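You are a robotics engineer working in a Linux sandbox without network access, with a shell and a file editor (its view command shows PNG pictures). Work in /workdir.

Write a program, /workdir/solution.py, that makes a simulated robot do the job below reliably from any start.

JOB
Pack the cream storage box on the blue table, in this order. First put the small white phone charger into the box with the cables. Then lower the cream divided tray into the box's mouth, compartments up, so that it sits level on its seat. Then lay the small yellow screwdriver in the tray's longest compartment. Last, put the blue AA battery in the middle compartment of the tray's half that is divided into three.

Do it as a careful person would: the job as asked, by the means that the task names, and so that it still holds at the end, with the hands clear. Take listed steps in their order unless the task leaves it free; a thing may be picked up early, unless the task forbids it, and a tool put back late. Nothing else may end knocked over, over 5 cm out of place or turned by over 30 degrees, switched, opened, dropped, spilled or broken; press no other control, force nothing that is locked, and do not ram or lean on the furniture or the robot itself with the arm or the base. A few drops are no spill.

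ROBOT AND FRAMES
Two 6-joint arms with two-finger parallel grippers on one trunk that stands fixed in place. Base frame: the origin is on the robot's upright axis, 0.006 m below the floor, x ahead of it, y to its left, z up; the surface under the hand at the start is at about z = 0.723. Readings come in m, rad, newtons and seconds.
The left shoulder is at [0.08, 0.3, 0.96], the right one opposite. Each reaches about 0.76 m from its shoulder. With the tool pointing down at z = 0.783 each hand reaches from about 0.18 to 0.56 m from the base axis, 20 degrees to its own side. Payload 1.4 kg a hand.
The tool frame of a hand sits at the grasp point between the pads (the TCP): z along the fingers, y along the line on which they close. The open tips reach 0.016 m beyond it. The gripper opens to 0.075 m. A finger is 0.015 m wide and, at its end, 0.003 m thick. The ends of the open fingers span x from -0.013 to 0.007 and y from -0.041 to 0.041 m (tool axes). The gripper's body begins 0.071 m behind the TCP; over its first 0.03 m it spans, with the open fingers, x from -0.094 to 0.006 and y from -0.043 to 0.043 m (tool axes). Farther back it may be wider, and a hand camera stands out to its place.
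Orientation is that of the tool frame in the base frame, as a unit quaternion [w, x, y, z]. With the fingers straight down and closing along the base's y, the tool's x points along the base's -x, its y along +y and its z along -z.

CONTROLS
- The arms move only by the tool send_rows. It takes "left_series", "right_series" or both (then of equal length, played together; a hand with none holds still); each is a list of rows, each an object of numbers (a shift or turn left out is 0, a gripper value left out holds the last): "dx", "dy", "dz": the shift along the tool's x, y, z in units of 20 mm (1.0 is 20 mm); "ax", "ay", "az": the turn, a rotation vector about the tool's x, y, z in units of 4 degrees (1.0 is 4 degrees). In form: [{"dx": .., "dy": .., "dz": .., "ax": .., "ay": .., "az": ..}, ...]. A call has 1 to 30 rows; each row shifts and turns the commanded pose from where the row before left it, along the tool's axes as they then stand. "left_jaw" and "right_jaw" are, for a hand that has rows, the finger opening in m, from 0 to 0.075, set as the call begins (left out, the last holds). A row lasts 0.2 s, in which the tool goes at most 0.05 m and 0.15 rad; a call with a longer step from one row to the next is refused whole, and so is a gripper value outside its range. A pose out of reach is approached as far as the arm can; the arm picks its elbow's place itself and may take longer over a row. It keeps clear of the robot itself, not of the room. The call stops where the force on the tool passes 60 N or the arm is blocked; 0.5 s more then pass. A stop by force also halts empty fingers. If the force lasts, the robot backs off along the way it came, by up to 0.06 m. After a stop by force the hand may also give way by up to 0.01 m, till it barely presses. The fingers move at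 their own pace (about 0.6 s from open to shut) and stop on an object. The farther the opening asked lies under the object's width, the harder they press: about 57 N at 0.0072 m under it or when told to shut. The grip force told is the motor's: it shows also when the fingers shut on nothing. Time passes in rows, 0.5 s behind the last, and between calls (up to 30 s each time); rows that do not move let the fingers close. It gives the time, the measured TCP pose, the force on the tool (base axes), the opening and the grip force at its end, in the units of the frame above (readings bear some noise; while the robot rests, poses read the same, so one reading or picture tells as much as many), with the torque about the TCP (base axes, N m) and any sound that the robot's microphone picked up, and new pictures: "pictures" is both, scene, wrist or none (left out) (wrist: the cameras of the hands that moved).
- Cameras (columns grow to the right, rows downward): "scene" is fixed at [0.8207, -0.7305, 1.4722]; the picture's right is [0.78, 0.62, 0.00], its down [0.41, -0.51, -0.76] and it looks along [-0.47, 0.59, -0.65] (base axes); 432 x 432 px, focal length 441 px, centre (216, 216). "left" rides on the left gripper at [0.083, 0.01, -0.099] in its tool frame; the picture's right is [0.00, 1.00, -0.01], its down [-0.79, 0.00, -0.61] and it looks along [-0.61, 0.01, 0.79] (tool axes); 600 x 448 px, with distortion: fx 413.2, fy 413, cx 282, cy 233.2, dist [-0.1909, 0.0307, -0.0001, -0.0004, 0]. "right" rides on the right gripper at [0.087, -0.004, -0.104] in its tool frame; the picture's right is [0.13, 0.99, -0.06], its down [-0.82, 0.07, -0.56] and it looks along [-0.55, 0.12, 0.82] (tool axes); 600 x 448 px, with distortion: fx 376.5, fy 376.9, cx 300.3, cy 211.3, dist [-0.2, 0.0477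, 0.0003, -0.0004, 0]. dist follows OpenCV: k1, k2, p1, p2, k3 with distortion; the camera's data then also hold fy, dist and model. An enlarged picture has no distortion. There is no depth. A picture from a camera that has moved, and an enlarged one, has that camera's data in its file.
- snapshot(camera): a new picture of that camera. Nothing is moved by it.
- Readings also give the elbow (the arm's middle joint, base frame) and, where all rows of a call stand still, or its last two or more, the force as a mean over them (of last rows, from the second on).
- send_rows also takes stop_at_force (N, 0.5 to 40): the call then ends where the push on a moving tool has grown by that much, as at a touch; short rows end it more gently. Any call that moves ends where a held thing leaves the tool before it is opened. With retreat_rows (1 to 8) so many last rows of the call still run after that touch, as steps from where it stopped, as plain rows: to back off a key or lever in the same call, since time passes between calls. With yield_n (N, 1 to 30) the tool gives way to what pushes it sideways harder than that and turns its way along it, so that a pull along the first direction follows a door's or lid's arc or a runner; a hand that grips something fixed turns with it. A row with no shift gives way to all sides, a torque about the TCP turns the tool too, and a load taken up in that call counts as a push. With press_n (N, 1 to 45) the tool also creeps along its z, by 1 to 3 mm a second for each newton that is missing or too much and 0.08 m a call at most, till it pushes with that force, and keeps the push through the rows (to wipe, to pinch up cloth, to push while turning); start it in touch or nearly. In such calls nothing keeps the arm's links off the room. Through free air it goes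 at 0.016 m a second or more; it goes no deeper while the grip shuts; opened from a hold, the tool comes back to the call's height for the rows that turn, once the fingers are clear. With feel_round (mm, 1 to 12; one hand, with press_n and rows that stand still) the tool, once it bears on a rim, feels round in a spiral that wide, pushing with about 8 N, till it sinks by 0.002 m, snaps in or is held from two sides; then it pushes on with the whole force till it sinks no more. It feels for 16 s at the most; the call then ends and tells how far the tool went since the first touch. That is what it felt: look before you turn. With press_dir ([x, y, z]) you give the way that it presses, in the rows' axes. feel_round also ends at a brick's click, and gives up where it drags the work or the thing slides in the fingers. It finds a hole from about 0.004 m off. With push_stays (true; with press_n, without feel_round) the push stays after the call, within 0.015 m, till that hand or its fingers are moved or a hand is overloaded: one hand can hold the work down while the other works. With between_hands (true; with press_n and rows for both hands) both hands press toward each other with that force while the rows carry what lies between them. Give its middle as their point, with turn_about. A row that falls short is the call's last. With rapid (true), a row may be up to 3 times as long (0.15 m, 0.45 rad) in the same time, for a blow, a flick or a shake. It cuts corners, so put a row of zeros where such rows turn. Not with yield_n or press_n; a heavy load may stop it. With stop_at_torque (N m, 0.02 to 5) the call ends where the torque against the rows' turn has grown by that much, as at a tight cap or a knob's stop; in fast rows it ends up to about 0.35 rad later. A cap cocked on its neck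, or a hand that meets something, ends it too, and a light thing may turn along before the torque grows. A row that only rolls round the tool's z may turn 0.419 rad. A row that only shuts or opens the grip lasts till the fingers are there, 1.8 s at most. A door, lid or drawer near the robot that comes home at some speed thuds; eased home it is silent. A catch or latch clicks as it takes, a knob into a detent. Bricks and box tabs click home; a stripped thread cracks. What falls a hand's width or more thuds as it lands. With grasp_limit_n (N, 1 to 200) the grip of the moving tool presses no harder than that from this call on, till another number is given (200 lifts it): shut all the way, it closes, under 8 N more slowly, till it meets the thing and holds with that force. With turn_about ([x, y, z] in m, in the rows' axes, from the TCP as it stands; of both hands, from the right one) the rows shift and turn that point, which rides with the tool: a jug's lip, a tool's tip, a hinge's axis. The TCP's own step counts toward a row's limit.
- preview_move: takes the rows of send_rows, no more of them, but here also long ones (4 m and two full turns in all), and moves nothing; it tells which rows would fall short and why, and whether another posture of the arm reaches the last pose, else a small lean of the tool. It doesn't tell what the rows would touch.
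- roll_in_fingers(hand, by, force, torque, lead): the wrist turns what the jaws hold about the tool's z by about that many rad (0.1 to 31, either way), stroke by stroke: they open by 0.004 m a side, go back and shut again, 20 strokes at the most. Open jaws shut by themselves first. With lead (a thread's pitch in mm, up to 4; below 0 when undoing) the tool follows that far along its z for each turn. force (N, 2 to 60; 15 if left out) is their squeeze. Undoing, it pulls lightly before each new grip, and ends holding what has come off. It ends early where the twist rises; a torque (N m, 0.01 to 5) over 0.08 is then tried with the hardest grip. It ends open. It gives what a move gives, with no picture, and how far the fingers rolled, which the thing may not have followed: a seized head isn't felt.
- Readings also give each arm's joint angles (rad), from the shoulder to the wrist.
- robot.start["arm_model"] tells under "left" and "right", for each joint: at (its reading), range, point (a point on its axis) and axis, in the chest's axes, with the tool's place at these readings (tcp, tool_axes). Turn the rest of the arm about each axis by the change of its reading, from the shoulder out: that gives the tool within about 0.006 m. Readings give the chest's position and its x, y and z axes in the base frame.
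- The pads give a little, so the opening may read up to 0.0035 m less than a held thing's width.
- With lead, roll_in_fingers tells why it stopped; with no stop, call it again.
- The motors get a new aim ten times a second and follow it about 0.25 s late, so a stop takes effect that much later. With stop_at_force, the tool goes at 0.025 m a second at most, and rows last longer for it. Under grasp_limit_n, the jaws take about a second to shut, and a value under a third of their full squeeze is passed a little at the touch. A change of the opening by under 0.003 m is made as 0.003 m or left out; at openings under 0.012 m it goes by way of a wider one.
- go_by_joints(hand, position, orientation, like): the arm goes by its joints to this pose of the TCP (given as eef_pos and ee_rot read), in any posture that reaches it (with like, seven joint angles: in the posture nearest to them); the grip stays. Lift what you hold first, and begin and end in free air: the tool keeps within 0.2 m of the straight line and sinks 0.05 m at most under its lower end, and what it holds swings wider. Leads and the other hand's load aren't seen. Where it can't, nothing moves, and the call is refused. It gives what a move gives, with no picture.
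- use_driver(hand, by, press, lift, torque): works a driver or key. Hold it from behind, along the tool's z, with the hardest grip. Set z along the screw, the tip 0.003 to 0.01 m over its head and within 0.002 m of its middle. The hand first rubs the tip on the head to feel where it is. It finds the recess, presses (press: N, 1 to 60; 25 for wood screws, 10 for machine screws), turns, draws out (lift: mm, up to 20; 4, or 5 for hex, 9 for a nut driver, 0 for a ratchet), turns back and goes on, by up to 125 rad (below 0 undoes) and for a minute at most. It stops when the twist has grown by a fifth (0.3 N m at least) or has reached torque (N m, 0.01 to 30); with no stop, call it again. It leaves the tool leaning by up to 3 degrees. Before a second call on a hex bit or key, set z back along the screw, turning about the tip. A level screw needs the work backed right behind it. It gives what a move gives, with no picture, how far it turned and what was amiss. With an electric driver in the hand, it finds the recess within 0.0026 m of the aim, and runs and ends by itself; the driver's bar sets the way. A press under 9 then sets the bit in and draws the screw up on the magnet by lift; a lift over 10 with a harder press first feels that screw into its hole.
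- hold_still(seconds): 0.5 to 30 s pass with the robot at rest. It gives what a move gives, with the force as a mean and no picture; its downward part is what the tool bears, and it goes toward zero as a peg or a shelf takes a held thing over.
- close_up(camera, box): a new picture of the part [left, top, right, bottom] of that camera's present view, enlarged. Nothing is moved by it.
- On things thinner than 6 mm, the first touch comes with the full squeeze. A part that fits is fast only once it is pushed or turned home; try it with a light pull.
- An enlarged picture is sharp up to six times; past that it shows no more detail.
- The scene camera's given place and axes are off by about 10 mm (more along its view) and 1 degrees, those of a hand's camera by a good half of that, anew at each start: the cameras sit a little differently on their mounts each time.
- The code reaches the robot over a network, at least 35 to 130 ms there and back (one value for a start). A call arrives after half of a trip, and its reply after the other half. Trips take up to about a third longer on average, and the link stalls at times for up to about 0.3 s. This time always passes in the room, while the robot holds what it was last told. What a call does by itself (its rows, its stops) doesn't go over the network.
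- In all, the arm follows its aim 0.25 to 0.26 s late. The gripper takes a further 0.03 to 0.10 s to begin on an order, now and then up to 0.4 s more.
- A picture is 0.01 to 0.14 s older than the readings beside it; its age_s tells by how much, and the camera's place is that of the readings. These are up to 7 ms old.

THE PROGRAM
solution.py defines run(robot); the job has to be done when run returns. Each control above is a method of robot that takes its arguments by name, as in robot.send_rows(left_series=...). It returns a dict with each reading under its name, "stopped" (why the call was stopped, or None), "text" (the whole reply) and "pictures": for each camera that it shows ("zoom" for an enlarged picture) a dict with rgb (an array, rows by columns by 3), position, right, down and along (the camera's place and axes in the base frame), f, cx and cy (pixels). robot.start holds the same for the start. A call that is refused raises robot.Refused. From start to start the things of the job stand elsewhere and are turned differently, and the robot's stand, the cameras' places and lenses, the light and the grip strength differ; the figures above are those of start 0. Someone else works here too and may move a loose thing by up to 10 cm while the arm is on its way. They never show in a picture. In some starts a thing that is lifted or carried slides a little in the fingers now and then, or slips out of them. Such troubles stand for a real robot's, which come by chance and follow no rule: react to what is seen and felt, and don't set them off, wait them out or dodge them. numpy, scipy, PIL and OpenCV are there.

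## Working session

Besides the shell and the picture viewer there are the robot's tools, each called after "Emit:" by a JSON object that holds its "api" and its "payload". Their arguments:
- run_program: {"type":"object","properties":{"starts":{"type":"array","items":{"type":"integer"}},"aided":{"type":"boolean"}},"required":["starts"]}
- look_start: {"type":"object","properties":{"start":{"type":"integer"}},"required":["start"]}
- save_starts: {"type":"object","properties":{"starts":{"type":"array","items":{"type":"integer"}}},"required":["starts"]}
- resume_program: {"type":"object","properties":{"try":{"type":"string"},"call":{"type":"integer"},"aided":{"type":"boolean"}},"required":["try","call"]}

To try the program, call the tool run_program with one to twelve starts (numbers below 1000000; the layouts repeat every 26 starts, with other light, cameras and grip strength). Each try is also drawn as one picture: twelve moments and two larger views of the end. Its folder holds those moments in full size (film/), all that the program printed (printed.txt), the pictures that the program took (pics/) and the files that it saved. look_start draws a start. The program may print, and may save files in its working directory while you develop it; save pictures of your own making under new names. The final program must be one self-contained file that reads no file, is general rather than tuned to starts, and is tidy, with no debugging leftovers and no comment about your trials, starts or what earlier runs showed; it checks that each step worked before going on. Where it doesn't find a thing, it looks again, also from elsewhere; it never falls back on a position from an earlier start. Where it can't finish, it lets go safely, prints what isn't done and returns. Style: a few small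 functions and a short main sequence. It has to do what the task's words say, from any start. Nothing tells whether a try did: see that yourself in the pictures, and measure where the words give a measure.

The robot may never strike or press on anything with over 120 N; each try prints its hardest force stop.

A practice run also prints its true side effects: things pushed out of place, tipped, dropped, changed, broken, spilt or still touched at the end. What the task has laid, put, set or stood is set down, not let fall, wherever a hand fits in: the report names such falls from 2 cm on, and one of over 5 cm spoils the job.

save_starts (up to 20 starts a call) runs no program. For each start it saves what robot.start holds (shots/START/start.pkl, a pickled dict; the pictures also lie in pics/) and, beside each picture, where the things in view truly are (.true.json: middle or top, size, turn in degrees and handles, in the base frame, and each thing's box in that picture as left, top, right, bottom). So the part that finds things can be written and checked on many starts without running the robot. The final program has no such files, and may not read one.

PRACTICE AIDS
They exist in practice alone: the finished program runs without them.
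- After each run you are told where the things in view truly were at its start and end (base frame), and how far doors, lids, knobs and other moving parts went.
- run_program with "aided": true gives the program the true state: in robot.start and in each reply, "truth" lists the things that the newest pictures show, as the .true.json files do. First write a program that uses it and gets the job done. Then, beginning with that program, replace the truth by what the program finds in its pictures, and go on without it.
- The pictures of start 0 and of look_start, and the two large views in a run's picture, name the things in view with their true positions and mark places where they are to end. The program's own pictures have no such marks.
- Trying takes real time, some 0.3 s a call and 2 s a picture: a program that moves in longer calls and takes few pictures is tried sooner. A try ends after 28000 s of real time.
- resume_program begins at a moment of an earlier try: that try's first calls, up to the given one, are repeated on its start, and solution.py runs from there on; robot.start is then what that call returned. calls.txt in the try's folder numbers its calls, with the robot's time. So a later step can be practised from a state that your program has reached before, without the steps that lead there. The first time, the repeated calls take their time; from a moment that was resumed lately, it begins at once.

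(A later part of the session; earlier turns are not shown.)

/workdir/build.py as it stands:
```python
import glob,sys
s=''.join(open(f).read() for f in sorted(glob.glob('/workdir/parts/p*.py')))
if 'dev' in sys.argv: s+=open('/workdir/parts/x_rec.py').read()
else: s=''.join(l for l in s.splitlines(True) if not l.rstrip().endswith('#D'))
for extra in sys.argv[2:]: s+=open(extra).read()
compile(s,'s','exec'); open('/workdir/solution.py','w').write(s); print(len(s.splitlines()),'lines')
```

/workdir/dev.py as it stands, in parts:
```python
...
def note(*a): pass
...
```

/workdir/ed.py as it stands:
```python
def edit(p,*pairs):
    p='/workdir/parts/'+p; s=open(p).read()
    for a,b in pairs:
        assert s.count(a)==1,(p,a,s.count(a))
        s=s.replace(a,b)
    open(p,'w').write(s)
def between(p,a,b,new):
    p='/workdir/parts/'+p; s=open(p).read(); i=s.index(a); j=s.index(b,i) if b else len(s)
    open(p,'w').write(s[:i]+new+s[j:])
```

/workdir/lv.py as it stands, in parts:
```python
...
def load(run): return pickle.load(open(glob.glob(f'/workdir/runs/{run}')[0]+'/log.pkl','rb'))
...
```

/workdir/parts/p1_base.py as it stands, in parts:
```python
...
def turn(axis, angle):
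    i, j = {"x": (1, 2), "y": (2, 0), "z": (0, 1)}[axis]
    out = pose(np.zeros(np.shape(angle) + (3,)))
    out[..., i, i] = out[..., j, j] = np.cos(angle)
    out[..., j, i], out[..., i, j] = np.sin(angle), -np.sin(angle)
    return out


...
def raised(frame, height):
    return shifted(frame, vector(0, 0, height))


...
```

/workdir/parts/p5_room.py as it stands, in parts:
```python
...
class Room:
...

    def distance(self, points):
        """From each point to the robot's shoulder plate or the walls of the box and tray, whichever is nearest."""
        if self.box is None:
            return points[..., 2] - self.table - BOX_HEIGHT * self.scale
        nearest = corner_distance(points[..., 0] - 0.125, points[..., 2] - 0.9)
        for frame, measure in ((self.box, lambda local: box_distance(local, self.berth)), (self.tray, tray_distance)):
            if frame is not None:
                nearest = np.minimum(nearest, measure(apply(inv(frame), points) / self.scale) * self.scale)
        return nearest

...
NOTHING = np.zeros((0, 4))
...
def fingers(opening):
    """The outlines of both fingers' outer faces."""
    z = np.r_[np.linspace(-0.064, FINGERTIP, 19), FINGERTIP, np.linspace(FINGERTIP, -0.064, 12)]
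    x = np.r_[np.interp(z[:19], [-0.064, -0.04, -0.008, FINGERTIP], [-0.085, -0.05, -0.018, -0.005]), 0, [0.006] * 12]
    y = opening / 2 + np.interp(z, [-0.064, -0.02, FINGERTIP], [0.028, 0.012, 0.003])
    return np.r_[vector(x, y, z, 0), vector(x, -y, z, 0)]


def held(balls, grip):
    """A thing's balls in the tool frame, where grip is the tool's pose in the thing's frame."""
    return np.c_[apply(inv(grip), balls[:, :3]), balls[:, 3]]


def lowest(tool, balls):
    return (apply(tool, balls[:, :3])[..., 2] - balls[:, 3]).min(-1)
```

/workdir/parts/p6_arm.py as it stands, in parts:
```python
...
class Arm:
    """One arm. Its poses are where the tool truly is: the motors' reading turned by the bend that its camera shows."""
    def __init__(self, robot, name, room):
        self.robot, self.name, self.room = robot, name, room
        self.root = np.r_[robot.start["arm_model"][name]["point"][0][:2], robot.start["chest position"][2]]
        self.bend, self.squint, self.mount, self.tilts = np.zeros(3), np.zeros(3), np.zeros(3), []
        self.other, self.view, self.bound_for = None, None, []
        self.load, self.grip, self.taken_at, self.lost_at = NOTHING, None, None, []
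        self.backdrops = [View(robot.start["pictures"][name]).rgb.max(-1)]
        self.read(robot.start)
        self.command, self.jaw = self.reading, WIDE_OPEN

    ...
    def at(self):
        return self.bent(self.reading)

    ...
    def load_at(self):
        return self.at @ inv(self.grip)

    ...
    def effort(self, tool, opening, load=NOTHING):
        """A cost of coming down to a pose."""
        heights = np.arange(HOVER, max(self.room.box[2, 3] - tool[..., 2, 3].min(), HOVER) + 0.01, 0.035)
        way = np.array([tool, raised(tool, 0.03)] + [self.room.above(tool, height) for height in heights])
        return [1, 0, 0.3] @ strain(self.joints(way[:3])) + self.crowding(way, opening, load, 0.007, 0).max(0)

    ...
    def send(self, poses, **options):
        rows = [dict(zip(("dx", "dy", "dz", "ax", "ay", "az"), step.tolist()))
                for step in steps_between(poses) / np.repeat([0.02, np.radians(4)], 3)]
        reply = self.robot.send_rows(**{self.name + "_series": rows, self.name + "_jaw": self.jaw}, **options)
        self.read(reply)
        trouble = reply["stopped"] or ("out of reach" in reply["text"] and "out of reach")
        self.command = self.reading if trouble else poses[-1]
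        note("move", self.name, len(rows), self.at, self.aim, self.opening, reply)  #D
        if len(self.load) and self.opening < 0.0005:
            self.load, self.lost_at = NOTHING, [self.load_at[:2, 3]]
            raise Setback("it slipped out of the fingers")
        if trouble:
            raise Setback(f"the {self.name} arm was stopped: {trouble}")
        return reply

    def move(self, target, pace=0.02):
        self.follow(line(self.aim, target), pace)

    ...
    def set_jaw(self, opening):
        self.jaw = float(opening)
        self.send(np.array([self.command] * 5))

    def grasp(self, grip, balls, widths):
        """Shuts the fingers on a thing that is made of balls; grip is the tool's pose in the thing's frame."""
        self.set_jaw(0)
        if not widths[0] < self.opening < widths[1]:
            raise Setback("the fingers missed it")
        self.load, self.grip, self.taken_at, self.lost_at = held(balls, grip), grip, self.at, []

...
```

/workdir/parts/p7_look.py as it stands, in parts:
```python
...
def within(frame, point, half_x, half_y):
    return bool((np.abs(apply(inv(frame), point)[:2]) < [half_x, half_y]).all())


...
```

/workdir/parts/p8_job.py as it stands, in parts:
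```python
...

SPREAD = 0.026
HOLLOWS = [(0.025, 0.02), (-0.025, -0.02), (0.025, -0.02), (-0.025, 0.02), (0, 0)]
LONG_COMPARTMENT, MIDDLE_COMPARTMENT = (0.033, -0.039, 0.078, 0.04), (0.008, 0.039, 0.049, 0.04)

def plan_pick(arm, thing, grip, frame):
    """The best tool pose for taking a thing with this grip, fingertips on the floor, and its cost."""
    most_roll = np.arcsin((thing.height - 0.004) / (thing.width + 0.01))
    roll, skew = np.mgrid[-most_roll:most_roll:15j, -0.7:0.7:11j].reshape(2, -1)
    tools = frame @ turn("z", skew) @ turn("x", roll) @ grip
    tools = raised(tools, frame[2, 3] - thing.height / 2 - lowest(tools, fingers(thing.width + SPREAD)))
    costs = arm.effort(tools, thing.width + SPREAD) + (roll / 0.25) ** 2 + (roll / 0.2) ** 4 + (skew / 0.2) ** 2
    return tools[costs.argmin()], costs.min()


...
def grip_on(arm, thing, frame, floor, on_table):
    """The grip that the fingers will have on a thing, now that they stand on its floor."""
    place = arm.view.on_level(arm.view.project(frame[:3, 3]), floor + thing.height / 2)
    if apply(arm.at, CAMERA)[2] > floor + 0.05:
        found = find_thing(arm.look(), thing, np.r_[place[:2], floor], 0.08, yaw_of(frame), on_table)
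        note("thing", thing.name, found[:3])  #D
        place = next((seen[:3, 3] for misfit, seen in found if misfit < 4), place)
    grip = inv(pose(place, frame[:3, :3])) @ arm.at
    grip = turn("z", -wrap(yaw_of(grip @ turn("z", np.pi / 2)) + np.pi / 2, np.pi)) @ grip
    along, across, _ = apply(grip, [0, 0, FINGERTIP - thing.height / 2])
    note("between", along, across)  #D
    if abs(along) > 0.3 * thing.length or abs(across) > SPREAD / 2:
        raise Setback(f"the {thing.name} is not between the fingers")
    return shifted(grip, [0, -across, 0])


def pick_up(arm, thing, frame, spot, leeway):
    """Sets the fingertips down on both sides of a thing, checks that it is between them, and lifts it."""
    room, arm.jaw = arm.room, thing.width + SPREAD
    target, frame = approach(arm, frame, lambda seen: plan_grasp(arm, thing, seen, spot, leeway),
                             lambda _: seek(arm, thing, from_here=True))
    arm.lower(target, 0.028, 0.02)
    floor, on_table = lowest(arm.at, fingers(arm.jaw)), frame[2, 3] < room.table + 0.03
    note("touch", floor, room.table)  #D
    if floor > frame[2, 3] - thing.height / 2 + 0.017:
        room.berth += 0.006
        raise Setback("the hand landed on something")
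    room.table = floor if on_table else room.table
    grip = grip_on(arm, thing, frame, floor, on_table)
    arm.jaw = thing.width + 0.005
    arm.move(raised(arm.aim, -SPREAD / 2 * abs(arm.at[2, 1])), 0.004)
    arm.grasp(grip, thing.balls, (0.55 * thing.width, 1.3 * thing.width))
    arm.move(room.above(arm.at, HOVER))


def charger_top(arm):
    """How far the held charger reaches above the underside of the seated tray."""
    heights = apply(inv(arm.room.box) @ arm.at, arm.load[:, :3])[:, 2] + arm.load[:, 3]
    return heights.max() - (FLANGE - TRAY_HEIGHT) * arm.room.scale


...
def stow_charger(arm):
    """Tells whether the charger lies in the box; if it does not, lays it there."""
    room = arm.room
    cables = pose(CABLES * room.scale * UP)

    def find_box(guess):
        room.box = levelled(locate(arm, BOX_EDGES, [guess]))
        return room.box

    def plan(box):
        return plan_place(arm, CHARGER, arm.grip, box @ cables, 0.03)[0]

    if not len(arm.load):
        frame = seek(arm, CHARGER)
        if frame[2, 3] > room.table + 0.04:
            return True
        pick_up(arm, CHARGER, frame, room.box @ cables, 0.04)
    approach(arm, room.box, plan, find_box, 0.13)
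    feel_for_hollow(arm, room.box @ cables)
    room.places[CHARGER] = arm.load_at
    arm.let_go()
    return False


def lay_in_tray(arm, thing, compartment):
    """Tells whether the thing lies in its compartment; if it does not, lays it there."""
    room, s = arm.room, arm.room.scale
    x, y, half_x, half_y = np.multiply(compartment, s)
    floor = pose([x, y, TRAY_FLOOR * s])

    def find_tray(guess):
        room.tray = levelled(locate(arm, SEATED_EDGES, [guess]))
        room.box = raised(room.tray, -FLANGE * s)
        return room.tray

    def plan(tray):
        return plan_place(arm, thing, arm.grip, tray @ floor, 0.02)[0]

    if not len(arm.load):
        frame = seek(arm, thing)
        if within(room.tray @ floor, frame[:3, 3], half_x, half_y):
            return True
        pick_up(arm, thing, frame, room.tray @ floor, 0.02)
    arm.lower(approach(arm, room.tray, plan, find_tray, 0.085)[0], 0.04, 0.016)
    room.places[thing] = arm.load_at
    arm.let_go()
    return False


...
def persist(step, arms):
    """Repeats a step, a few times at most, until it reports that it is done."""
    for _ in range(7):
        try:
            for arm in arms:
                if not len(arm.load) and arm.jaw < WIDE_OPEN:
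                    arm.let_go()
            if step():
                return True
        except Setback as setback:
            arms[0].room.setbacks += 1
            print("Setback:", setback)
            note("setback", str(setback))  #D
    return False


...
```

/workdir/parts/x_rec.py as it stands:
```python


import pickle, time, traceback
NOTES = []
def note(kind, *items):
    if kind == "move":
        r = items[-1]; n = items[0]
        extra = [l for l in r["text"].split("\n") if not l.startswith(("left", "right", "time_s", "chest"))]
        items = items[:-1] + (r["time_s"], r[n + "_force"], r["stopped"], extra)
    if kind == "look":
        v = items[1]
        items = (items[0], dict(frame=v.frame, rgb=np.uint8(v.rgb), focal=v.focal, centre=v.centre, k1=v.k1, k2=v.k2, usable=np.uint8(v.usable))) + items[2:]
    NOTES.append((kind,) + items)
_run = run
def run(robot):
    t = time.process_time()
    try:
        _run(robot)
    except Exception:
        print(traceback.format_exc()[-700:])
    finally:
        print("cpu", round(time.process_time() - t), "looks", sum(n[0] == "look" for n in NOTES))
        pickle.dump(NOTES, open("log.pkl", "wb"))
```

View /workdir/v/a.png

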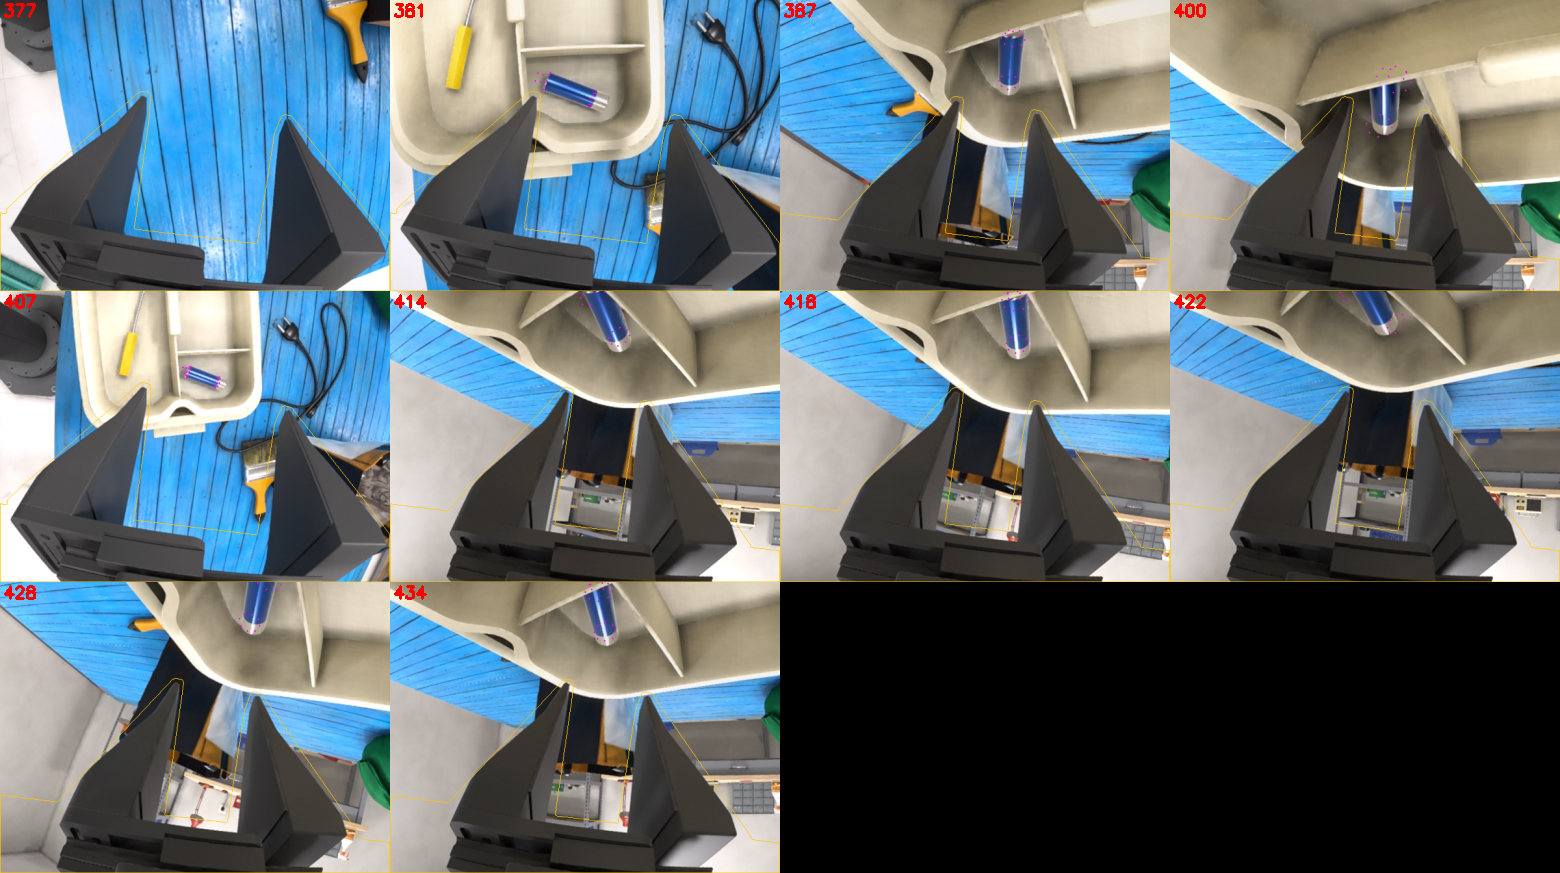

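```bash
cd /workdir && Q=1 python sm.py '007_*' '008_*' '009_*' '01[0-5]_*' | cut -c1-260 | grep -E '\*\*'
```

```text
Traceback (most recent call last):
  File "/workdir/sm.py", line 22, in <module>
    if k=='seated': o.append('SEAT%.0f..%.0f'%(n[2]*1000,n[3]*1000))
                                               ~^^^
IndexError: tuple index out of range
```

```bash
cd /workdir && Q=1 python sm.py '009_*' '01[0-5]_*' | cut -c1-330 | grep -E '\*\*'; ls runs | wc -l
```

```text
009_start5 probe-3 probe-29 SEAT2..3 **260 it slipped out of the fingers** **287 the battery is not between the fingers** **312 the battery is not between the fingers** **338 the battery is not between the fingers** | lag 20@163 F15@189 | ch -23 tray dz1 [35, -47, -31] [14, 44, -29]
010_start12 **62 the fingers landed on something** **86 the fingers landed on something** **110 the fingers landed on something** **134 the fingers landed on something** **158 the fingers landed on something** **182 the fingers landed on something** **206 the fingers landed on something** | lag 26@155 F14@10 | ch -106 tray dz-12
011_start12 probe2 probe-29 SEAT0..43 SEAT-0..2 **322 the right arm was stopped: stopped in row 3 (right han **330 the screwdriver is out of reach** **336 the screwdriver is out of reach** **342 the screwdriver is out of reach** **348 the screwdriver is out of reach** **354 the screwdriver is out of reach** **360 the screwdriver
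012_start12 **48 the screwdriver is not between the fingers** | lag 24@79 F16@87 | ch -54 tray dz-129 [309, -543, -34] [158, -479, -33]
013_start21 **77 the charger is not between the fingers** probe-11 probe1 probe-35 SEAT-1..1 | lag 33@108 F43@107 | ch -24 tray dz-0 [35, -59, -31] [13, 45, -30]
013_start25 **74 the tray is not in sight** **145 the tray is not in sight** **216 the tray is not in sight** **287 the tray is not in sight** **370 the tray is not in sight** **441 the tray is not in sight** **507 the tray is not in sight** | lag 6@484 F12@24 | ch -109 tray dz-134 [34, -638, -34] [-103, -571, -32]
014_start20 **69 the charger is not between the fingers** **76 the charger is out of reach** **82 the charger is out of reach** **88 the charger is out of reach** **94 the charger is out of reach** **100 the charger is out of reach** **106 the charger is out of reach** | lag 20@62 F17@62 | ch -98 tray dz-119 [487, -183, -35] [55
014_start22 probe-26 SEAT-3..-0 **300 it slipped out of the fingers** **340 the battery is out of reach** **346 the battery is out of reach** **352 the battery is out of reach** **358 the battery is out of reach** **364 the battery is out of reach** **370 the battery is out of reach** | lag 19@91 F14@323 | ch -23 tray dz1 [31, -
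014_start30 probe0 probe-27 SEAT1..2 **279 the fingers missed it** | lag 22@85 F31@54 | ch -22 tray dz0 [35, -39, -32] [5, 29, -30]
014_start47 **66 the right arm was stopped: stopped in row 1 (right hand **90 the right arm was stopped: stopped in row 1 (right hand **112 the right arm was stopped: stopped in row 1 (right han **135 the right arm was stopped: stopped in row 1 (right han **159 the right arm was stopped: stopped in row 1 (right han **183 the rig
54
```

```bash
cd /workdir && cat > /tmp/e.py <<'EOF'
import sys; sys.path.insert(0,'/workdir')
from ed import *
edit('p8_job.py',
('SPREAD = 0.026\nHOLLOWS','HOLLOWS'),
('''def plan_pick(arm, thing, grip, frame):''','''def jaw_for(room, thing, frame):
    """The fingers come down well apart on the table, less so between walls."""
    return thing.width + (0.026 if room.on_table(frame) else 0.014)


def plan_pick(arm, thing, grip, frame):'''),
('''    tools = frame @ turn("z", skew) @ turn("x", roll) @ grip
    tools = raised(tools, frame[2, 3] - thing.height / 2 - lowest(tools, fingers(thing.width + SPREAD)))
    costs = arm.effort(tools, thing.width + SPREAD) + (roll''','''    tools, jaw = frame @ turn("z", skew) @ turn("x", roll) @ grip, jaw_for(arm.room, thing, frame)
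    tools = raised(tools, frame[2, 3] - thing.height / 2 - lowest(tools, fingers(jaw)))
    costs = arm.effort(tools, jaw) + (roll'''),
('abs(across) > SPREAD / 2:','abs(across) > 0.013:'),
('room, arm.jaw = arm.room, thing.width + SPREAD','room, arm.jaw = arm.room, jaw_for(arm.room, thing, frame)'),
('lowest(arm.at, fingers(arm.jaw)), frame[2, 3] < room.table + 0.03','lowest(arm.at, fingers(arm.jaw)), room.on_table(frame)'),
('''    arm.move(raised(arm.aim, -SPREAD / 2 * abs(arm.at[2, 1])), 0.004)''','''    arm.move(raised(arm.aim, (thing.width - arm.opening) / 2 * abs(arm.at[2, 1])), 0.004)'''),
('''        if frame[2, 3] > room.table + 0.04:
''','''        if not room.on_table(frame) and not wants_retaking(arm):
'''),
('''        if within(room.tray @ floor, frame[:3, 3], half_x, half_y):
''','''        if within(room.tray @ floor, frame[:3, 3], half_x, half_y) and not wants_retaking(arm):
'''),
('''def charger_top(arm):''','''def wants_retaking(arm):
    """What has slipped out and fallen into its place is taken up again to be set down, a few tries at most."""
    arm.retakes -= 1
    return arm.retakes >= 0


def charger_top(arm):'''),
('for _ in range(7):','for _ in range(9):'),
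)
edit('p6_arm.py',
('self.load, self.grip, self.taken_at, self.lost_at = NOTHING, None, None, []','self.load, self.grip, self.taken_at = NOTHING, None, None\n        self.lost_at, self.retakes = [], 0'),
('self.load, self.lost_at = NOTHING, [self.load_at[:2, 3]]','self.load, self.lost_at, self.retakes = NOTHING, [self.load_at[:2, 3]], 4'),
('self.load, self.grip, self.taken_at, self.lost_at = held(balls, grip), grip, self.at, []','self.load, self.grip, self.taken_at = held(balls, grip), grip, self.at\n        self.lost_at, self.retakes = [], 0'),
)
edit('p5_room.py',
('''    def distance(self, points):''','''    def on_table(self, frame):
        return frame[2, 3] < self.table + 0.035

    def distance(self, points):'''))
EOF
python /tmp/e.py && grep -n "SPREAD" parts/p*.py; cat > parts/x_exp.py <<'EOF'


_follow, DROPPED, RNG = Arm.follow, [], np.random.default_rng()
def follow(self, route, pace):
    key = len(self.load)
    key = (key, round(self.load[0, 3], 4)) if key else None
    kind = None if key is None else "tray" if key[0] > 30 else "small"
    if kind in DROP and pace == 0.035 and key not in DROPPED:
        DROPPED.append(key)
        _follow(self, route[:RNG.integers(*WHEN)], pace)
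        note("dropping", self.load_at)
        self.set_jaw(self.opening + 0.015)
        self.set_jaw(0)
    _follow(self, route, pace)
Arm.follow = follow
DROP, WHEN = ["small"], (25, 36)
EOF
python build.py dev parts/x_exp.py
```

```text
parts/p8_job.py:177:WALL_SPREAD = 0.034
parts/p8_job.py:195:    seating = np.min([arm.effort(seat @ grips, WALL_SPREAD) + 0.2 * strain(arm.joints(shifted(seat @ grips, reserve)))
parts/p8_job.py:199:    costs = arm.effort(tray @ grips, WALL_SPREAD) + seating + imbalance + 12 * (1 + grips[:, 2, 2])
parts/p8_job.py:213:    arm.jaw = WALL_SPREAD
parts/p8_job.py:260:    flip = arm.effort(seats(room) @ arm.grip, WALL_SPREAD).argmin()
1230 lines
```

Emit:
{"api": "run_program", "payload": {"starts": [45,46,48,49], "aided": true}}

```text
start 45: the program ran to its end; ended at 463 s after 290 calls; force stops 0; side effects: small screwdriver was dropped, not set down; battery was dropped, not set down; small screwdriver was let fall 6 cm into its place; aa battery was let fall 8 cm into its place; picture: runs/017_start45/film.png
truly, at the start (base frame, m): phone charger middle [0.446, -0.323, 0.792], turned 72.0 degrees; divided tray middle [0.467, 0.283, 0.801], turned 179.0 degrees; tray seat in the storage box's mouth top [0.463, -0.012, 0.909], turned 104.0 degrees; small screwdriver middle [0.577, -0.302, 0.787], turned 157.0 degrees; long tray compartment top [0.434, 0.325, 0.783], turned 179.0 degrees; aa battery middle [0.488, -0.232, 0.788], turned 174.0 degrees; middle tray compartment top [0.458, 0.241, 0.783], turned 179.0 degrees; coiled cable jack middle [0.494, -0.071, 0.866], turned 122.0 degrees; hot air blower middle [0.384, -0.031, 0.848], turned 109.0 degrees; coiled black cable middle [0.484, -0.034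, 0.866]; blower plug middle [0.42, 0.026, 0.851], turned -111.0 degrees; modem middle [0.432, -0.033, 0.801], turned -166.0 degrees; blower cord middle [0.376, -0.017, 0.862]; monitor power adapter middle [0.514, -0.045, 0.833], turned -164.0 degrees; thin black cable middle [0.502, -0.034, 0.853]; laptop power adapter middle [0.509, 0.033, 0.864], turned 14.0 degrees
truly, at the end (base frame, m): divided tray middle [0.463, -0.012, 0.93], turned -166.0 degrees; tray seat in the storage box's mouth top [0.463, -0.012, 0.909], turned 104.0 degrees; small screwdriver middle [0.415, 0.015, 0.919], turned -148.0 degrees; long tray compartment top [0.419, 0.02, 0.912], turned -166.0 degrees; aa battery middle [0.475, -0.046, 0.92], turned -64.0 degrees; middle tray compartment top [0.465, -0.055, 0.912], turned -166.0 degrees
truly, parts that move: blower switch slides from 0 (shut) to 9 (open) mm: -0 at the start, -0 to -0 on the way, -0 at the end; lid carry handle turns from 0 (shut) to 180 (open) degrees: -0 at the start, -0 to -0 on the way, -0 at the end; right lid latch turns from 0 (shut) to 100 (open) degrees: 86.8 at the start, 86.8 to 86.8 on the way, 86.8 at the end; left lid latch turns from 0 (shut) to 100 (open) degrees: 0 at the start, 0 to 0 on the way, 0 at the end
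Setback: it slipped out of the fingers
Setback: the tray has moved
Setback: it slipped out of the fingers
Setback: it slipped out of the fingers
The box is packed.
cpu 46 looks 51

start 46: the program ran to its end; ended at 531 s after 305 calls; force stops 0; side effects: white charger was dropped, not set down; battery was dropped, not set down; phone charger was let fall 12 cm into its place; small screwdriver was let fall 4 cm into its place; aa battery was let fall 8 cm into its place; picture: runs/017_start46/film.png
truly, at the start (base frame, m): phone charger middle [0.463, -0.257, 0.729], turned 23.0 degrees; divided tray middle [0.45, 0.251, 0.737], turned -57.0 degrees; tray seat in the storage box's mouth top [0.482, -0.066, 0.837], turned 178.0 degrees; small screwdriver middle [0.558, -0.239, 0.723], turned 175.0 degrees; long tray compartment top [0.435, 0.204, 0.721], turned -57.0 degrees; aa battery middle [0.503, -0.348, 0.725], turned -97.0 degrees; middle tray compartment top [0.487, 0.265, 0.721], turned -57.0 degrees; blower cord middle [0.463, -0.145, 0.794]; hot air blower middle [0.477, -0.141, 0.78], turned -179.0 degrees; blower plug middle [0.436, -0.094, 0.783], turned -38.0 degrees; storage box middle [0.482, -0.066, 0.795], turned 178.0 degrees; modem middle [0.491, -0.099, 0.737], turned -92.0 degrees; coiled black cable middle [0.506, -0.054, 0.797]; coiled cable jack middle [0.541, -0.055, 0.798], turned -165.0 degrees; thin black cable middle [0.511, -0.038, 0.786]; laptop power adapter middle [0.454, -0.014, 0.795], turned 87.0 degrees
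truly, at the end (base frame, m): divided tray middle [0.481, -0.064, 0.856], turned -92.0 degrees; tray seat in the storage box's mouth top [0.482, -0.066, 0.837], turned 178.0 degrees; small screwdriver middle [0.445, -0.103, 0.845], turned 77.0 degrees; long tray compartment top [0.441, -0.094, 0.84], turned -92.0 degrees; aa battery middle [0.514, -0.059, 0.847], turned -88.0 degrees; middle tray compartment top [0.519, -0.073, 0.84], turned -92.0 degrees
truly, parts that move: blower switch slides from 0 (shut) to 9 (open) mm: -0 at the start, -0 to -0 on the way, -0 at the end; blower fan turns from 0 (shut) to 360 (open) degrees: -0 at the start, -0 to -0 on the way, -0 at the end
Setback: it slipped out of the fingers
Setback: it does not stay in one place
Setback: it does not stay in one place
Setback: it does not stay in one place
Setback: it does not stay in one place
Setback: it slipped out of the fingers
Setback: it slipped out of the fingers
The box is packed.
cpu 64 looks 72

start 48: the program ran to its end; ended at 446 s after 270 calls; force stops 0; side effects: white charger was dropped, not set down; small screwdriver was dropped, not set down; battery was dropped, not set down; phone charger was let fall 12 cm into its place; small screwdriver was let fall 5 cm into its place; aa battery was let fall 7 cm into its place; picture: runs/017_start48/film.png
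truly, at the start (base frame, m): phone charger middle [0.28, -0.439, 0.743], turned 72.0 degrees; divided tray middle [0.396, 0.305, 0.752], turned -143.0 degrees; tray seat in the storage box's mouth top [0.39, -0.075, 0.852], turned 78.0 degrees; small screwdriver middle [0.465, -0.378, 0.738], turned 139.0 degrees; long tray compartment top [0.347, 0.317, 0.735], turned -143.0 degrees; aa battery middle [0.373, -0.421, 0.74], turned -116.0 degrees; middle tray compartment top [0.413, 0.27, 0.735], turned -143.0 degrees; coiled black cable middle [0.398, -0.102, 0.812]; storage box middle [0.39, -0.075, 0.81], turned 78.0 degrees; hot air blower middle [0.317, -0.059, 0.794], turned 81.0 degrees; router power adapter middle [0.433, -0.064, 0.781], turned 169.0 degrees; laptop power adapter middle [0.447, -0.056, 0.81], turned -13.0 degrees; wide paint brush middle [0.621, -0.346, 0.74], turned -91.0 degrees; blower cord middle [0.315, -0.044, 0.806]; blower plug middle [0.37, -0.026, 0.797], turned -136.0 degrees; storage box lid middle [0.659, 0.212, 0.757], turned -91.0 degrees
truly, at the end (base frame, m): divided tray middle [0.389, -0.076, 0.872], turned 168.0 degrees
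truly, parts that move: left lid latch turns from 0 (shut) to 100 (open) degrees: 0.1 at the start, 0.1 to 0.1 on the way, 0.1 at the end; lid carry handle turns from 0 (shut) to 180 (open) degrees: -0 at the start, -0 to -0 on the way, -0 at the end; blower switch slides from 0 (shut) to 9 (open) mm: -0 at the start, -0 to -0 on the way, -0 at the end; blower fan turns from 0 (shut) to 360 (open) degrees: 0 at the start, 0 to 0 on the way, 0 at the end; right lid latch turns from 0 (shut) to 100 (open) degrees: 92.8 at the start, 92.8 to 92.8 on the way, 92.8 at the end
Setback: it slipped out of the fingers
Setback: it slipped out of the fingers
Setback: it slipped out of the fingers
The box is packed.
cpu 44 looks 53

start 49: the program ran to its end; ended at 504 s after 303 calls; force stops 0; side effects: white charger was dropped, not set down; battery was dropped, not set down; phone charger was let fall 13 cm into its place; aa battery was let fall 7 cm into its place; picture: runs/017_start49/film.png
truly, at the start (base frame, m): phone charger middle [0.287, -0.465, 0.806], turned -110.0 degrees; divided tray middle [0.472, 0.256, 0.815], turned -53.0 degrees; tray seat in the storage box's mouth top [0.414, -0.16, 0.925], turned 34.0 degrees; small screwdriver middle [0.491, -0.49, 0.8], turned 141.0 degrees; long tray compartment top [0.459, 0.203, 0.797], turned -53.0 degrees; aa battery middle [0.321, -0.375, 0.802], turned -129.0 degrees; middle tray compartment top [0.51, 0.274, 0.797], turned -53.0 degrees; thin black cable middle [0.406, -0.204, 0.868]; coiled black cable middle [0.4, -0.187, 0.88]; laptop power adapter middle [0.472, -0.188, 0.879], turned -57.0 degrees; router power adapter middle [0.455, -0.184, 0.847], turned 125.0 degrees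; storage box middle [0.414, -0.16, 0.879], turned 34.0 degrees; modem middle [0.383, -0.137, 0.815], turned 124.0 degrees; wide paint brush middle [0.642, -0.437, 0.803], turned -96.0 degrees; hot air blower middle [0.37, -0.091, 0.863], turned 39.0 degrees; blower plug middle [0.435, -0.106, 0.866], turned 179.0 degrees
truly, at the end (base frame, m): divided tray middle [0.418, -0.16, 0.946], turned -58.0 degrees; tray seat in the storage box's mouth top [0.419, -0.159, 0.925], turned 32.0 degrees; small screwdriver middle [0.404, -0.214, 0.934], turned 117.0 degrees; long tray compartment top [0.401, -0.212, 0.928], turned -58.0 degrees; aa battery middle [0.456, -0.149, 0.936], turned -124.0 degrees; middle tray compartment top [0.458, -0.145, 0.928], turned -58.0 degrees; storage box middle [0.419, -0.159, 0.879], turned 32.0 degrees
truly, parts that move: blower switch slides from 0 (shut) to 9 (open) mm: -0 at the start, -0 to -0 on the way, -0 at the end; blower fan turns from 0 (shut) to 360 (open) degrees: 0 at the start, 0 to 0 on the way, -0 at the end; left lid latch turns from 0 (shut) to 100 (open) degrees: 0.1 at the start, 0.1 to 0.1 on the way, 0.1 at the end
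Setback: it slipped out of the fingers
Setback: the fingers missed it
Setback: the fingers missed it
Setback: the fingers missed it
Setback: the fingers missed it
Setback: it slipped out of the fingers
Setback: it slipped out of the fingers
The box is packed.
cpu 46 looks 58
```

```bash
cd /workdir && python sm.py '017_*' | cut -c1-1800
```

```text
017_start45 s1.042/1.037/true1.044 c1.1 s2.0 b1.0 47Gct0c0 c0.5 z-2 c1.6 (0,2) **79 it slipped out of the fingers** c0.4 91Gct18c10 c-1.5 102Gct21c9 c-1.3 z+83 (-0,-1) probe-38 c-0.0 175Gt[-42 -28 -17 h90 t40]c5 <192tray q0.73/0.66> **193 the tray has moved** 200Gt[-42 -28 -17 h90 t40]c5 <217tray q0.71/0.19> L98:8/2 L70:5/0 L57:1/0 L50:2/0 L14:2/0 SEAT1..2 s-0.0 273Gst25c1 s1.3 z+2 s1.0 (-5,1) **301 it slipped out of the fingers** s-1.6 313Gst25c1 s-1.0 z+135 s3.4 (-3,-2) s-2.1 b0.2 364Gbt0c0 b0.9 z-3 b1.8 (-3,2) **393 it slipped out of the fingers** b5.3 b-0.9 407Gbt11c2 b-1.7 415Gbt11c2 b-1.8 z+136 b1.6 (4,0) b-0.3 | lag 24@124 F15@439 | ch -27 tray dz0 [38, -36, -31] [-3, 34, -30]
017_start46 s0.969/0.958/true0.964 c1.2 b1.2 43Gct13c4 c0.4 s1.1 z-8 c1.2 (5,6) **75 it slipped out of the fingers** c-0.6 87Gct0c0 c-0.6 94Gct15c2 c-0.2 100Gct15c3 c-0.8 106Gct12c0 c-0.9 112Gct0c0 c-0.6 119Gct15c2 **121 it does not stay in one place** c-0.4 128Gct0c0 c0.3 c-0.3 139Gct15c2 c0.5 145Gct13c3 c-0.8 152Gct4c0 c-0.2 159Gct0c0 **161 it does not stay in one place** c-0.2 169Gct0c0 c0.4 c-0.4 179Gct15c2 c0.5 185Gct13c1 c-0.9 192Gct4c0 c0.1 199Gct0c0 **201 it does not stay in one place** c-0.4 209Gct0c0 c0.3 c-0.3 219Gct15c2 c0.4 225Gct15c2 c-0.7 232Gct4c0 c0.0 239Gct0c0 **241 it does not stay in one place** c-0.4 252Gt[-39 -25 -14 h90 t25]c3 L88:22/1 L77:6/2 L42:10/1 L58:6/1 L60:2/1 <307tray q0.80/0.47> L47:3/0 L30:7/1 L29:6/1 L17:4/3 SEAT-1..1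 s0.1 344Gst15c1 s0.7 z+0 s0.5 (5,0) **374 it slipped out of the fingers** s-2.1 387Gst6c0 s-1.8 z+118 s1.0 (-3,-2) s-1.7 b0.4 448Gbt0c0 b0.3 b0.4 z+1 b1.6 (3,-1) **482 it slipped out of the fingers** b-1.2 495Gbt4c1 b-1.5 b-1.5 b-1.5 z+121 b2.3 (9,2) <537tray q0.80/0.60> b-1.1 | lag 21@330 F16@349 | ch -9 tray dz-0 [42, -36, -31] [-6, 34, -29]
017_start48 s0.971/0.971/true0.968 s0.6 b1.2 c5.0 c5.4 c1.0 74Gct0c0 c0.4 z+4 (-0,-1) **104 it slipped out of the fingers** c-0.1 116Gct0c0 c-0.1 z+75 c2.2 (1,-0) probe-13 c-0.2 173Gt[3 0 -14 h180 t20]c1 L84:16/2 L78:6/2 L55:2/1 L46:1/0 L21:3/1 SEAT-2..-1 s0.1 248Gst0c0 s0.3 z+2 s0.6 (-1,3) **278 it slipped out of the fingers** s-2.3 291Gst0c0 s-2.1 z+123 s1.3 (3,-0) s-2.2 b0.4 350Gbt0c0 b0.4 z-2 b1.1 (-2,1) **381 it slipped out of the fingers** b-1.2 394Gbt0c0 b-1.4 z+121 b1.7 (9,-3) b-0.7 | lag 27@409 F15@365 | ch -26 tray dz1 [30, -39, -31] [4, 43, -30]
017_start49 s1.057/1.058/true1.056 c1.0 b0.9 47Gct0c0 c0.3 z+3 c1.1 (1,-0) **76 it slipped out of the fingers** s0.7 c-1.2 90Gct15c10 c0.2 c0.5 z+87 (3,13) **119 the fingers missed it** c1.1 127Gct15c12 c3.7 c2.5 z+90 (3,-2) **152 the fingers missed it** c2.5 160Gct18c9 c4.3 c2.1 170Gct15c12 c4.2 c2.4 z+87 (2,-2) **195 the fingers missed it** c2.3 203Gct15c12 c4.2 c2.2 z+89 (2,-1) **228 the fingers missed it** c2.0 240Gt[-67 0 -17 h-0 t30]c9 L89:18/1 L65:6/1 L60:1/0 L45:1/0 L17:1/0 SEAT-0..0 s0.1 314Gst12c0 s0.5 z+1 s0.7 (-1,2) **343 it slipped out of the fingers** s-2.0 357Gst3c0 s-2.1 z+131 s2.2 (-3,0) s-0.5 b0.4 409Gbt12c0 b0.6 z-2 b2.3 (-4,-0) **438 it slipped out of the fingers** b-1.2 450Gbt12c0 b-0.3 z+137 (2,0) b-0.9 | lag 20@328 F15@272 | ch -41 tray dz-0 [36, -38, -31] [10, 36, -29]
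```

```bash
cd /workdir && sed -i 's/^DROP, WHEN = .*/DROP, WHEN = ["tray"], (4, 24)/' parts/x_exp.py && python build.py dev parts/x_exp.py
```

```text
1230 lines
```

Emit:
{"api": "run_program", "payload": {"starts": [50,51,52,53], "aided": true}}

```text
start 50: the program ran to its end; ended at 356 s after 213 calls; force stops 0; side effects: none; picture: runs/018_start50/film.png
truly, at the start (base frame, m): phone charger middle [0.363, -0.34, 0.72], turned -13.0 degrees; divided tray middle [0.483, 0.302, 0.728], turned 166.0 degrees; tray seat in the storage box's mouth top [0.484, -0.051, 0.827], turned 177.0 degrees; small screwdriver middle [0.569, -0.308, 0.715], turned -67.0 degrees; long tray compartment top [0.461, 0.346, 0.712], turned 166.0 degrees; aa battery middle [0.447, -0.322, 0.716], turned -65.0 degrees; middle tray compartment top [0.466, 0.267, 0.712], turned 166.0 degrees; blower cord middle [0.464, -0.129, 0.784]; hot air blower middle [0.478, -0.125, 0.77], turned -180.0 degrees; blower plug middle [0.439, -0.078, 0.774], turned -39.0 degrees; storage box middle [0.484, -0.051, 0.785], turned 177.0 degrees; modem middle [0.493, -0.085, 0.728], turned -93.0 degrees; coiled black cable middle [0.508, -0.04, 0.787]; grey cable USB plug middle [0.498, 0.028, 0.783], turned 90.0 degrees; black audio cable middle [0.519, 0.033, 0.779]; coiled cable jack middle [0.543, -0.041, 0.788], turned -166.0 degrees
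truly, at the end (base frame, m): divided tray middle [0.484, -0.051, 0.846], turned -93.0 degrees; tray seat in the storage box's mouth top [0.484, -0.051, 0.827], turned 177.0 degrees; small screwdriver middle [0.448, -0.081, 0.835], turned -79.0 degrees; long tray compartment top [0.445, -0.081, 0.83], turned -93.0 degrees; aa battery middle [0.532, -0.052, 0.836], turned -78.0 degrees; middle tray compartment top [0.522, -0.061, 0.83], turned -93.0 degrees
truly, parts that move: blower switch slides from 0 (shut) to 9 (open) mm: -0 at the start, -0 to -0 on the way, -0 at the end; blower fan turns from 0 (shut) to 360 (open) degrees: -0 at the start, -0 to -0 on the way, -0 at the end; left lid latch turns from 0 (shut) to 100 (open) degrees: 0.2 at the start, 0.2 to 0.2 on the way, 0.2 at the end; lid carry handle turns from 0 (shut) to 180 (open) degrees: -0 at the start, -0 to -0 on the way, -0 at the end; right lid latch turns from 0 (shut) to 100 (open) degrees: 86.6 at the start, 86.6 to 86.6 on the way, 86.6 at the end
Setback: it slipped out of the fingers
The box is packed.
cpu 41 looks 44

start 51: the program ran to its end; ended at 356 s after 209 calls; force stops 0; side effects: none; picture: runs/018_start51/film.png
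truly, at the start (base frame, m): phone charger middle [0.355, -0.371, 0.82], turned 174.0 degrees; divided tray middle [0.458, 0.203, 0.829], turned 5.0 degrees; tray seat in the storage box's mouth top [0.403, -0.137, 0.941], turned -13.0 degrees; small screwdriver middle [0.555, -0.48, 0.814], turned 93.0 degrees; aa battery middle [0.401, -0.421, 0.816], turned -109.0 degrees; middle tray compartment top [0.463, 0.247, 0.811], turned 5.0 degrees; router power adapter middle [0.413, -0.184, 0.862], turned 78.0 degrees; storage box middle [0.403, -0.137, 0.894], turned -13.0 degrees; coiled black cable middle [0.373, -0.145, 0.896]; wide paint brush middle [0.662, -0.443, 0.817], turned -96.0 degrees; modem middle [0.399, -0.098, 0.829], turned 77.0 degrees; power cord middle [0.711, -0.213, 0.814]; blower cord middle [0.439, -0.053, 0.891]; power cord plug middle [0.695, -0.146, 0.816], turned 43.0 degrees; hot air blower middle [0.423, -0.056, 0.878], turned -8.0 degrees; power cord connector middle [0.789, -0.218, 0.814], turned 171.0 degrees
truly, at the end (base frame, m): divided tray middle [0.401, -0.139, 0.963], turned 77.0 degrees; tray seat in the storage box's mouth top [0.402, -0.137, 0.941], turned -13.0 degrees; small screwdriver middle [0.448, -0.112, 0.951], turned -88.0 degrees; long tray compartment top [0.451, -0.114, 0.944], turned 77.0 degrees; aa battery middle [0.364, -0.122, 0.952], turned -33.0 degrees; middle tray compartment top [0.36, -0.121, 0.944], turned 77.0 degrees; storage box middle [0.402, -0.137, 0.894], turned -13.0 degrees
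truly, parts that move: left lid latch turns from 0 (shut) to 100 (open) degrees: 0.1 at the start, 0.1 to 0.1 on the way, 0.1 at the end; lid carry handle turns from 0 (shut) to 180 (open) degrees: -0 at the start, -0 to -0 on the way, -0 at the end; right lid latch turns from 0 (shut) to 100 (open) degrees: 96.3 at the start, 96.1 to 96.3 on the way, 96.1 at the end; blower switch slides from 0 (shut) to 10 (open) mm: -0 at the start, -0 to -0 on the way, -0 at the end; blower fan turns from 0 (shut) to 360 (open) degrees: -0 at the start, -0 to -0 on the way, -0 at the end
Setback: the right arm was stopped: out of reach
Setback: it slipped out of the fingers
The box is packed.
cpu 40 looks 39

start 52: the program ran to its end; ended at 330 s after 208 calls; force stops 0; side effects: none; picture: runs/018_start52/film.png
truly, at the start (base frame, m): phone charger middle [0.343, -0.419, 0.733], turned -150.0 degrees; divided tray middle [0.505, 0.214, 0.742], turned 70.0 degrees; tray seat in the storage box's mouth top [0.463, -0.122, 0.841], turned 167.0 degrees; small screwdriver middle [0.493, -0.391, 0.728], turned 117.0 degrees; long tray compartment top [0.551, 0.231, 0.725], turned 70.0 degrees; aa battery middle [0.422, -0.507, 0.729], turned -40.0 degrees; middle tray compartment top [0.471, 0.234, 0.725], turned 70.0 degrees; blower cord middle [0.431, -0.196, 0.797]; blower plug middle [0.414, -0.142, 0.787], turned -48.0 degrees; storage box middle [0.463, -0.122, 0.799], turned 167.0 degrees; coiled black cable middle [0.49, -0.115, 0.801]; coiled cable jack middle [0.523, -0.122, 0.802], turned -176.0 degrees; thin black cable middle [0.498, -0.1, 0.79]; first audio cable jack middle [0.496, -0.088, 0.8], turned 106.0 degrees; laptop power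 adapter middle [0.446, -0.067, 0.799], turned 76.0 degrees; router power adapter middle [0.454, -0.081, 0.771], turned -102.0 degrees
truly, at the end (base frame, m): divided tray middle [0.464, -0.121, 0.86], turned 77.0 degrees; tray seat in the storage box's mouth top [0.463, -0.122, 0.841], turned 167.0 degrees; small screwdriver middle [0.507, -0.099, 0.849], turned 94.0 degrees; long tray compartment top [0.508, -0.099, 0.844], turned 77.0 degrees
truly, parts that move: left lid latch turns from 0 (shut) to 100 (open) degrees: 0.1 at the start, 0.1 to 0.1 on the way, 0.1 at the end; blower switch slides from 0 (shut) to 9 (open) mm: -0 at the start, -0 to -0 on the way, -0 at the end; blower fan turns from 0 (shut) to 360 (open) degrees: -0 at the start, -0 to -0 on the way, 0 at the end; lid carry handle turns from 0 (shut) to 180 (open) degrees: -0 at the start, -0 to -0 on the way, -0 at the end
Setback: it slipped out of the fingers
The box is packed.
cpu 38 looks 39

start 53: the program ran to its end; ended at 357 s after 216 calls; force stops 0; side effects: none; picture: runs/018_start53/film.png
truly, at the start (base frame, m): phone charger middle [0.361, -0.278, 0.724], turned -51.0 degrees; divided tray middle [0.474, 0.267, 0.732], turned -20.0 degrees; tray seat in the storage box's mouth top [0.445, -0.036, 0.83], turned 162.0 degrees; small screwdriver middle [0.482, -0.371, 0.719], turned -148.0 degrees; long tray compartment top [0.49, 0.221, 0.716], turned -20.0 degrees; aa battery middle [0.617, -0.318, 0.72], turned -86.0 degrees; middle tray compartment top [0.494, 0.3, 0.716], turned -20.0 degrees; blower cord middle [0.407, -0.106, 0.788]; hot air blower middle [0.421, -0.106, 0.774], turned 167.0 degrees; blower plug middle [0.395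, -0.051, 0.777], turned -53.0 degrees; modem middle [0.445, -0.071, 0.732], turned -108.0 degrees; storage box middle [0.445, -0.036, 0.789], turned 162.0 degrees; grey cable USB plug middle [0.478, 0.036, 0.786], turned 76.0 degrees; coiled black cable middle [0.472, -0.031, 0.791]; laptop power adapter middle [0.432, 0.02, 0.789], turned 72.0 degrees; coiled cable jack middle [0.504, -0.041, 0.791], turned 180.0 degrees
truly, at the end (base frame, m): divided tray middle [0.445, -0.036, 0.849], turned 72.0 degrees; tray seat in the storage box's mouth top [0.445, -0.036, 0.83], turned 162.0 degrees; small screwdriver middle [0.494, -0.026, 0.838], turned -95.0 degrees; long tray compartment top [0.49, -0.018, 0.833], turned 72.0 degrees; aa battery middle [0.411, -0.018, 0.839], turned -104.0 degrees; middle tray compartment top [0.411, -0.017, 0.833], turned 72.0 degrees
truly, parts that move: blower switch slides from 0 (shut) to 9 (open) mm: -0 at the start, -0 to -0 on the way, -0 at the end; blower fan turns from 0 (shut) to 360 (open) degrees: -0 at the start, -0 to -0 on the way, -0 at the end; lid carry handle turns from 0 (shut) to 180 (open) degrees: -0 at the start, -0 to -0 on the way, -0 at the end; right lid latch turns from 0 (shut) to 100 (open) degrees: 94 at the start, 94 to 94 on the way, 94 at the end; left lid latch turns from 0 (shut) to 100 (open) degrees: 0.2 at the start, 0.2 to 0.2 on the way, 0.2 at the end
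Setback: it slipped out of the fingers
The box is packed.
cpu 42 looks 44
```

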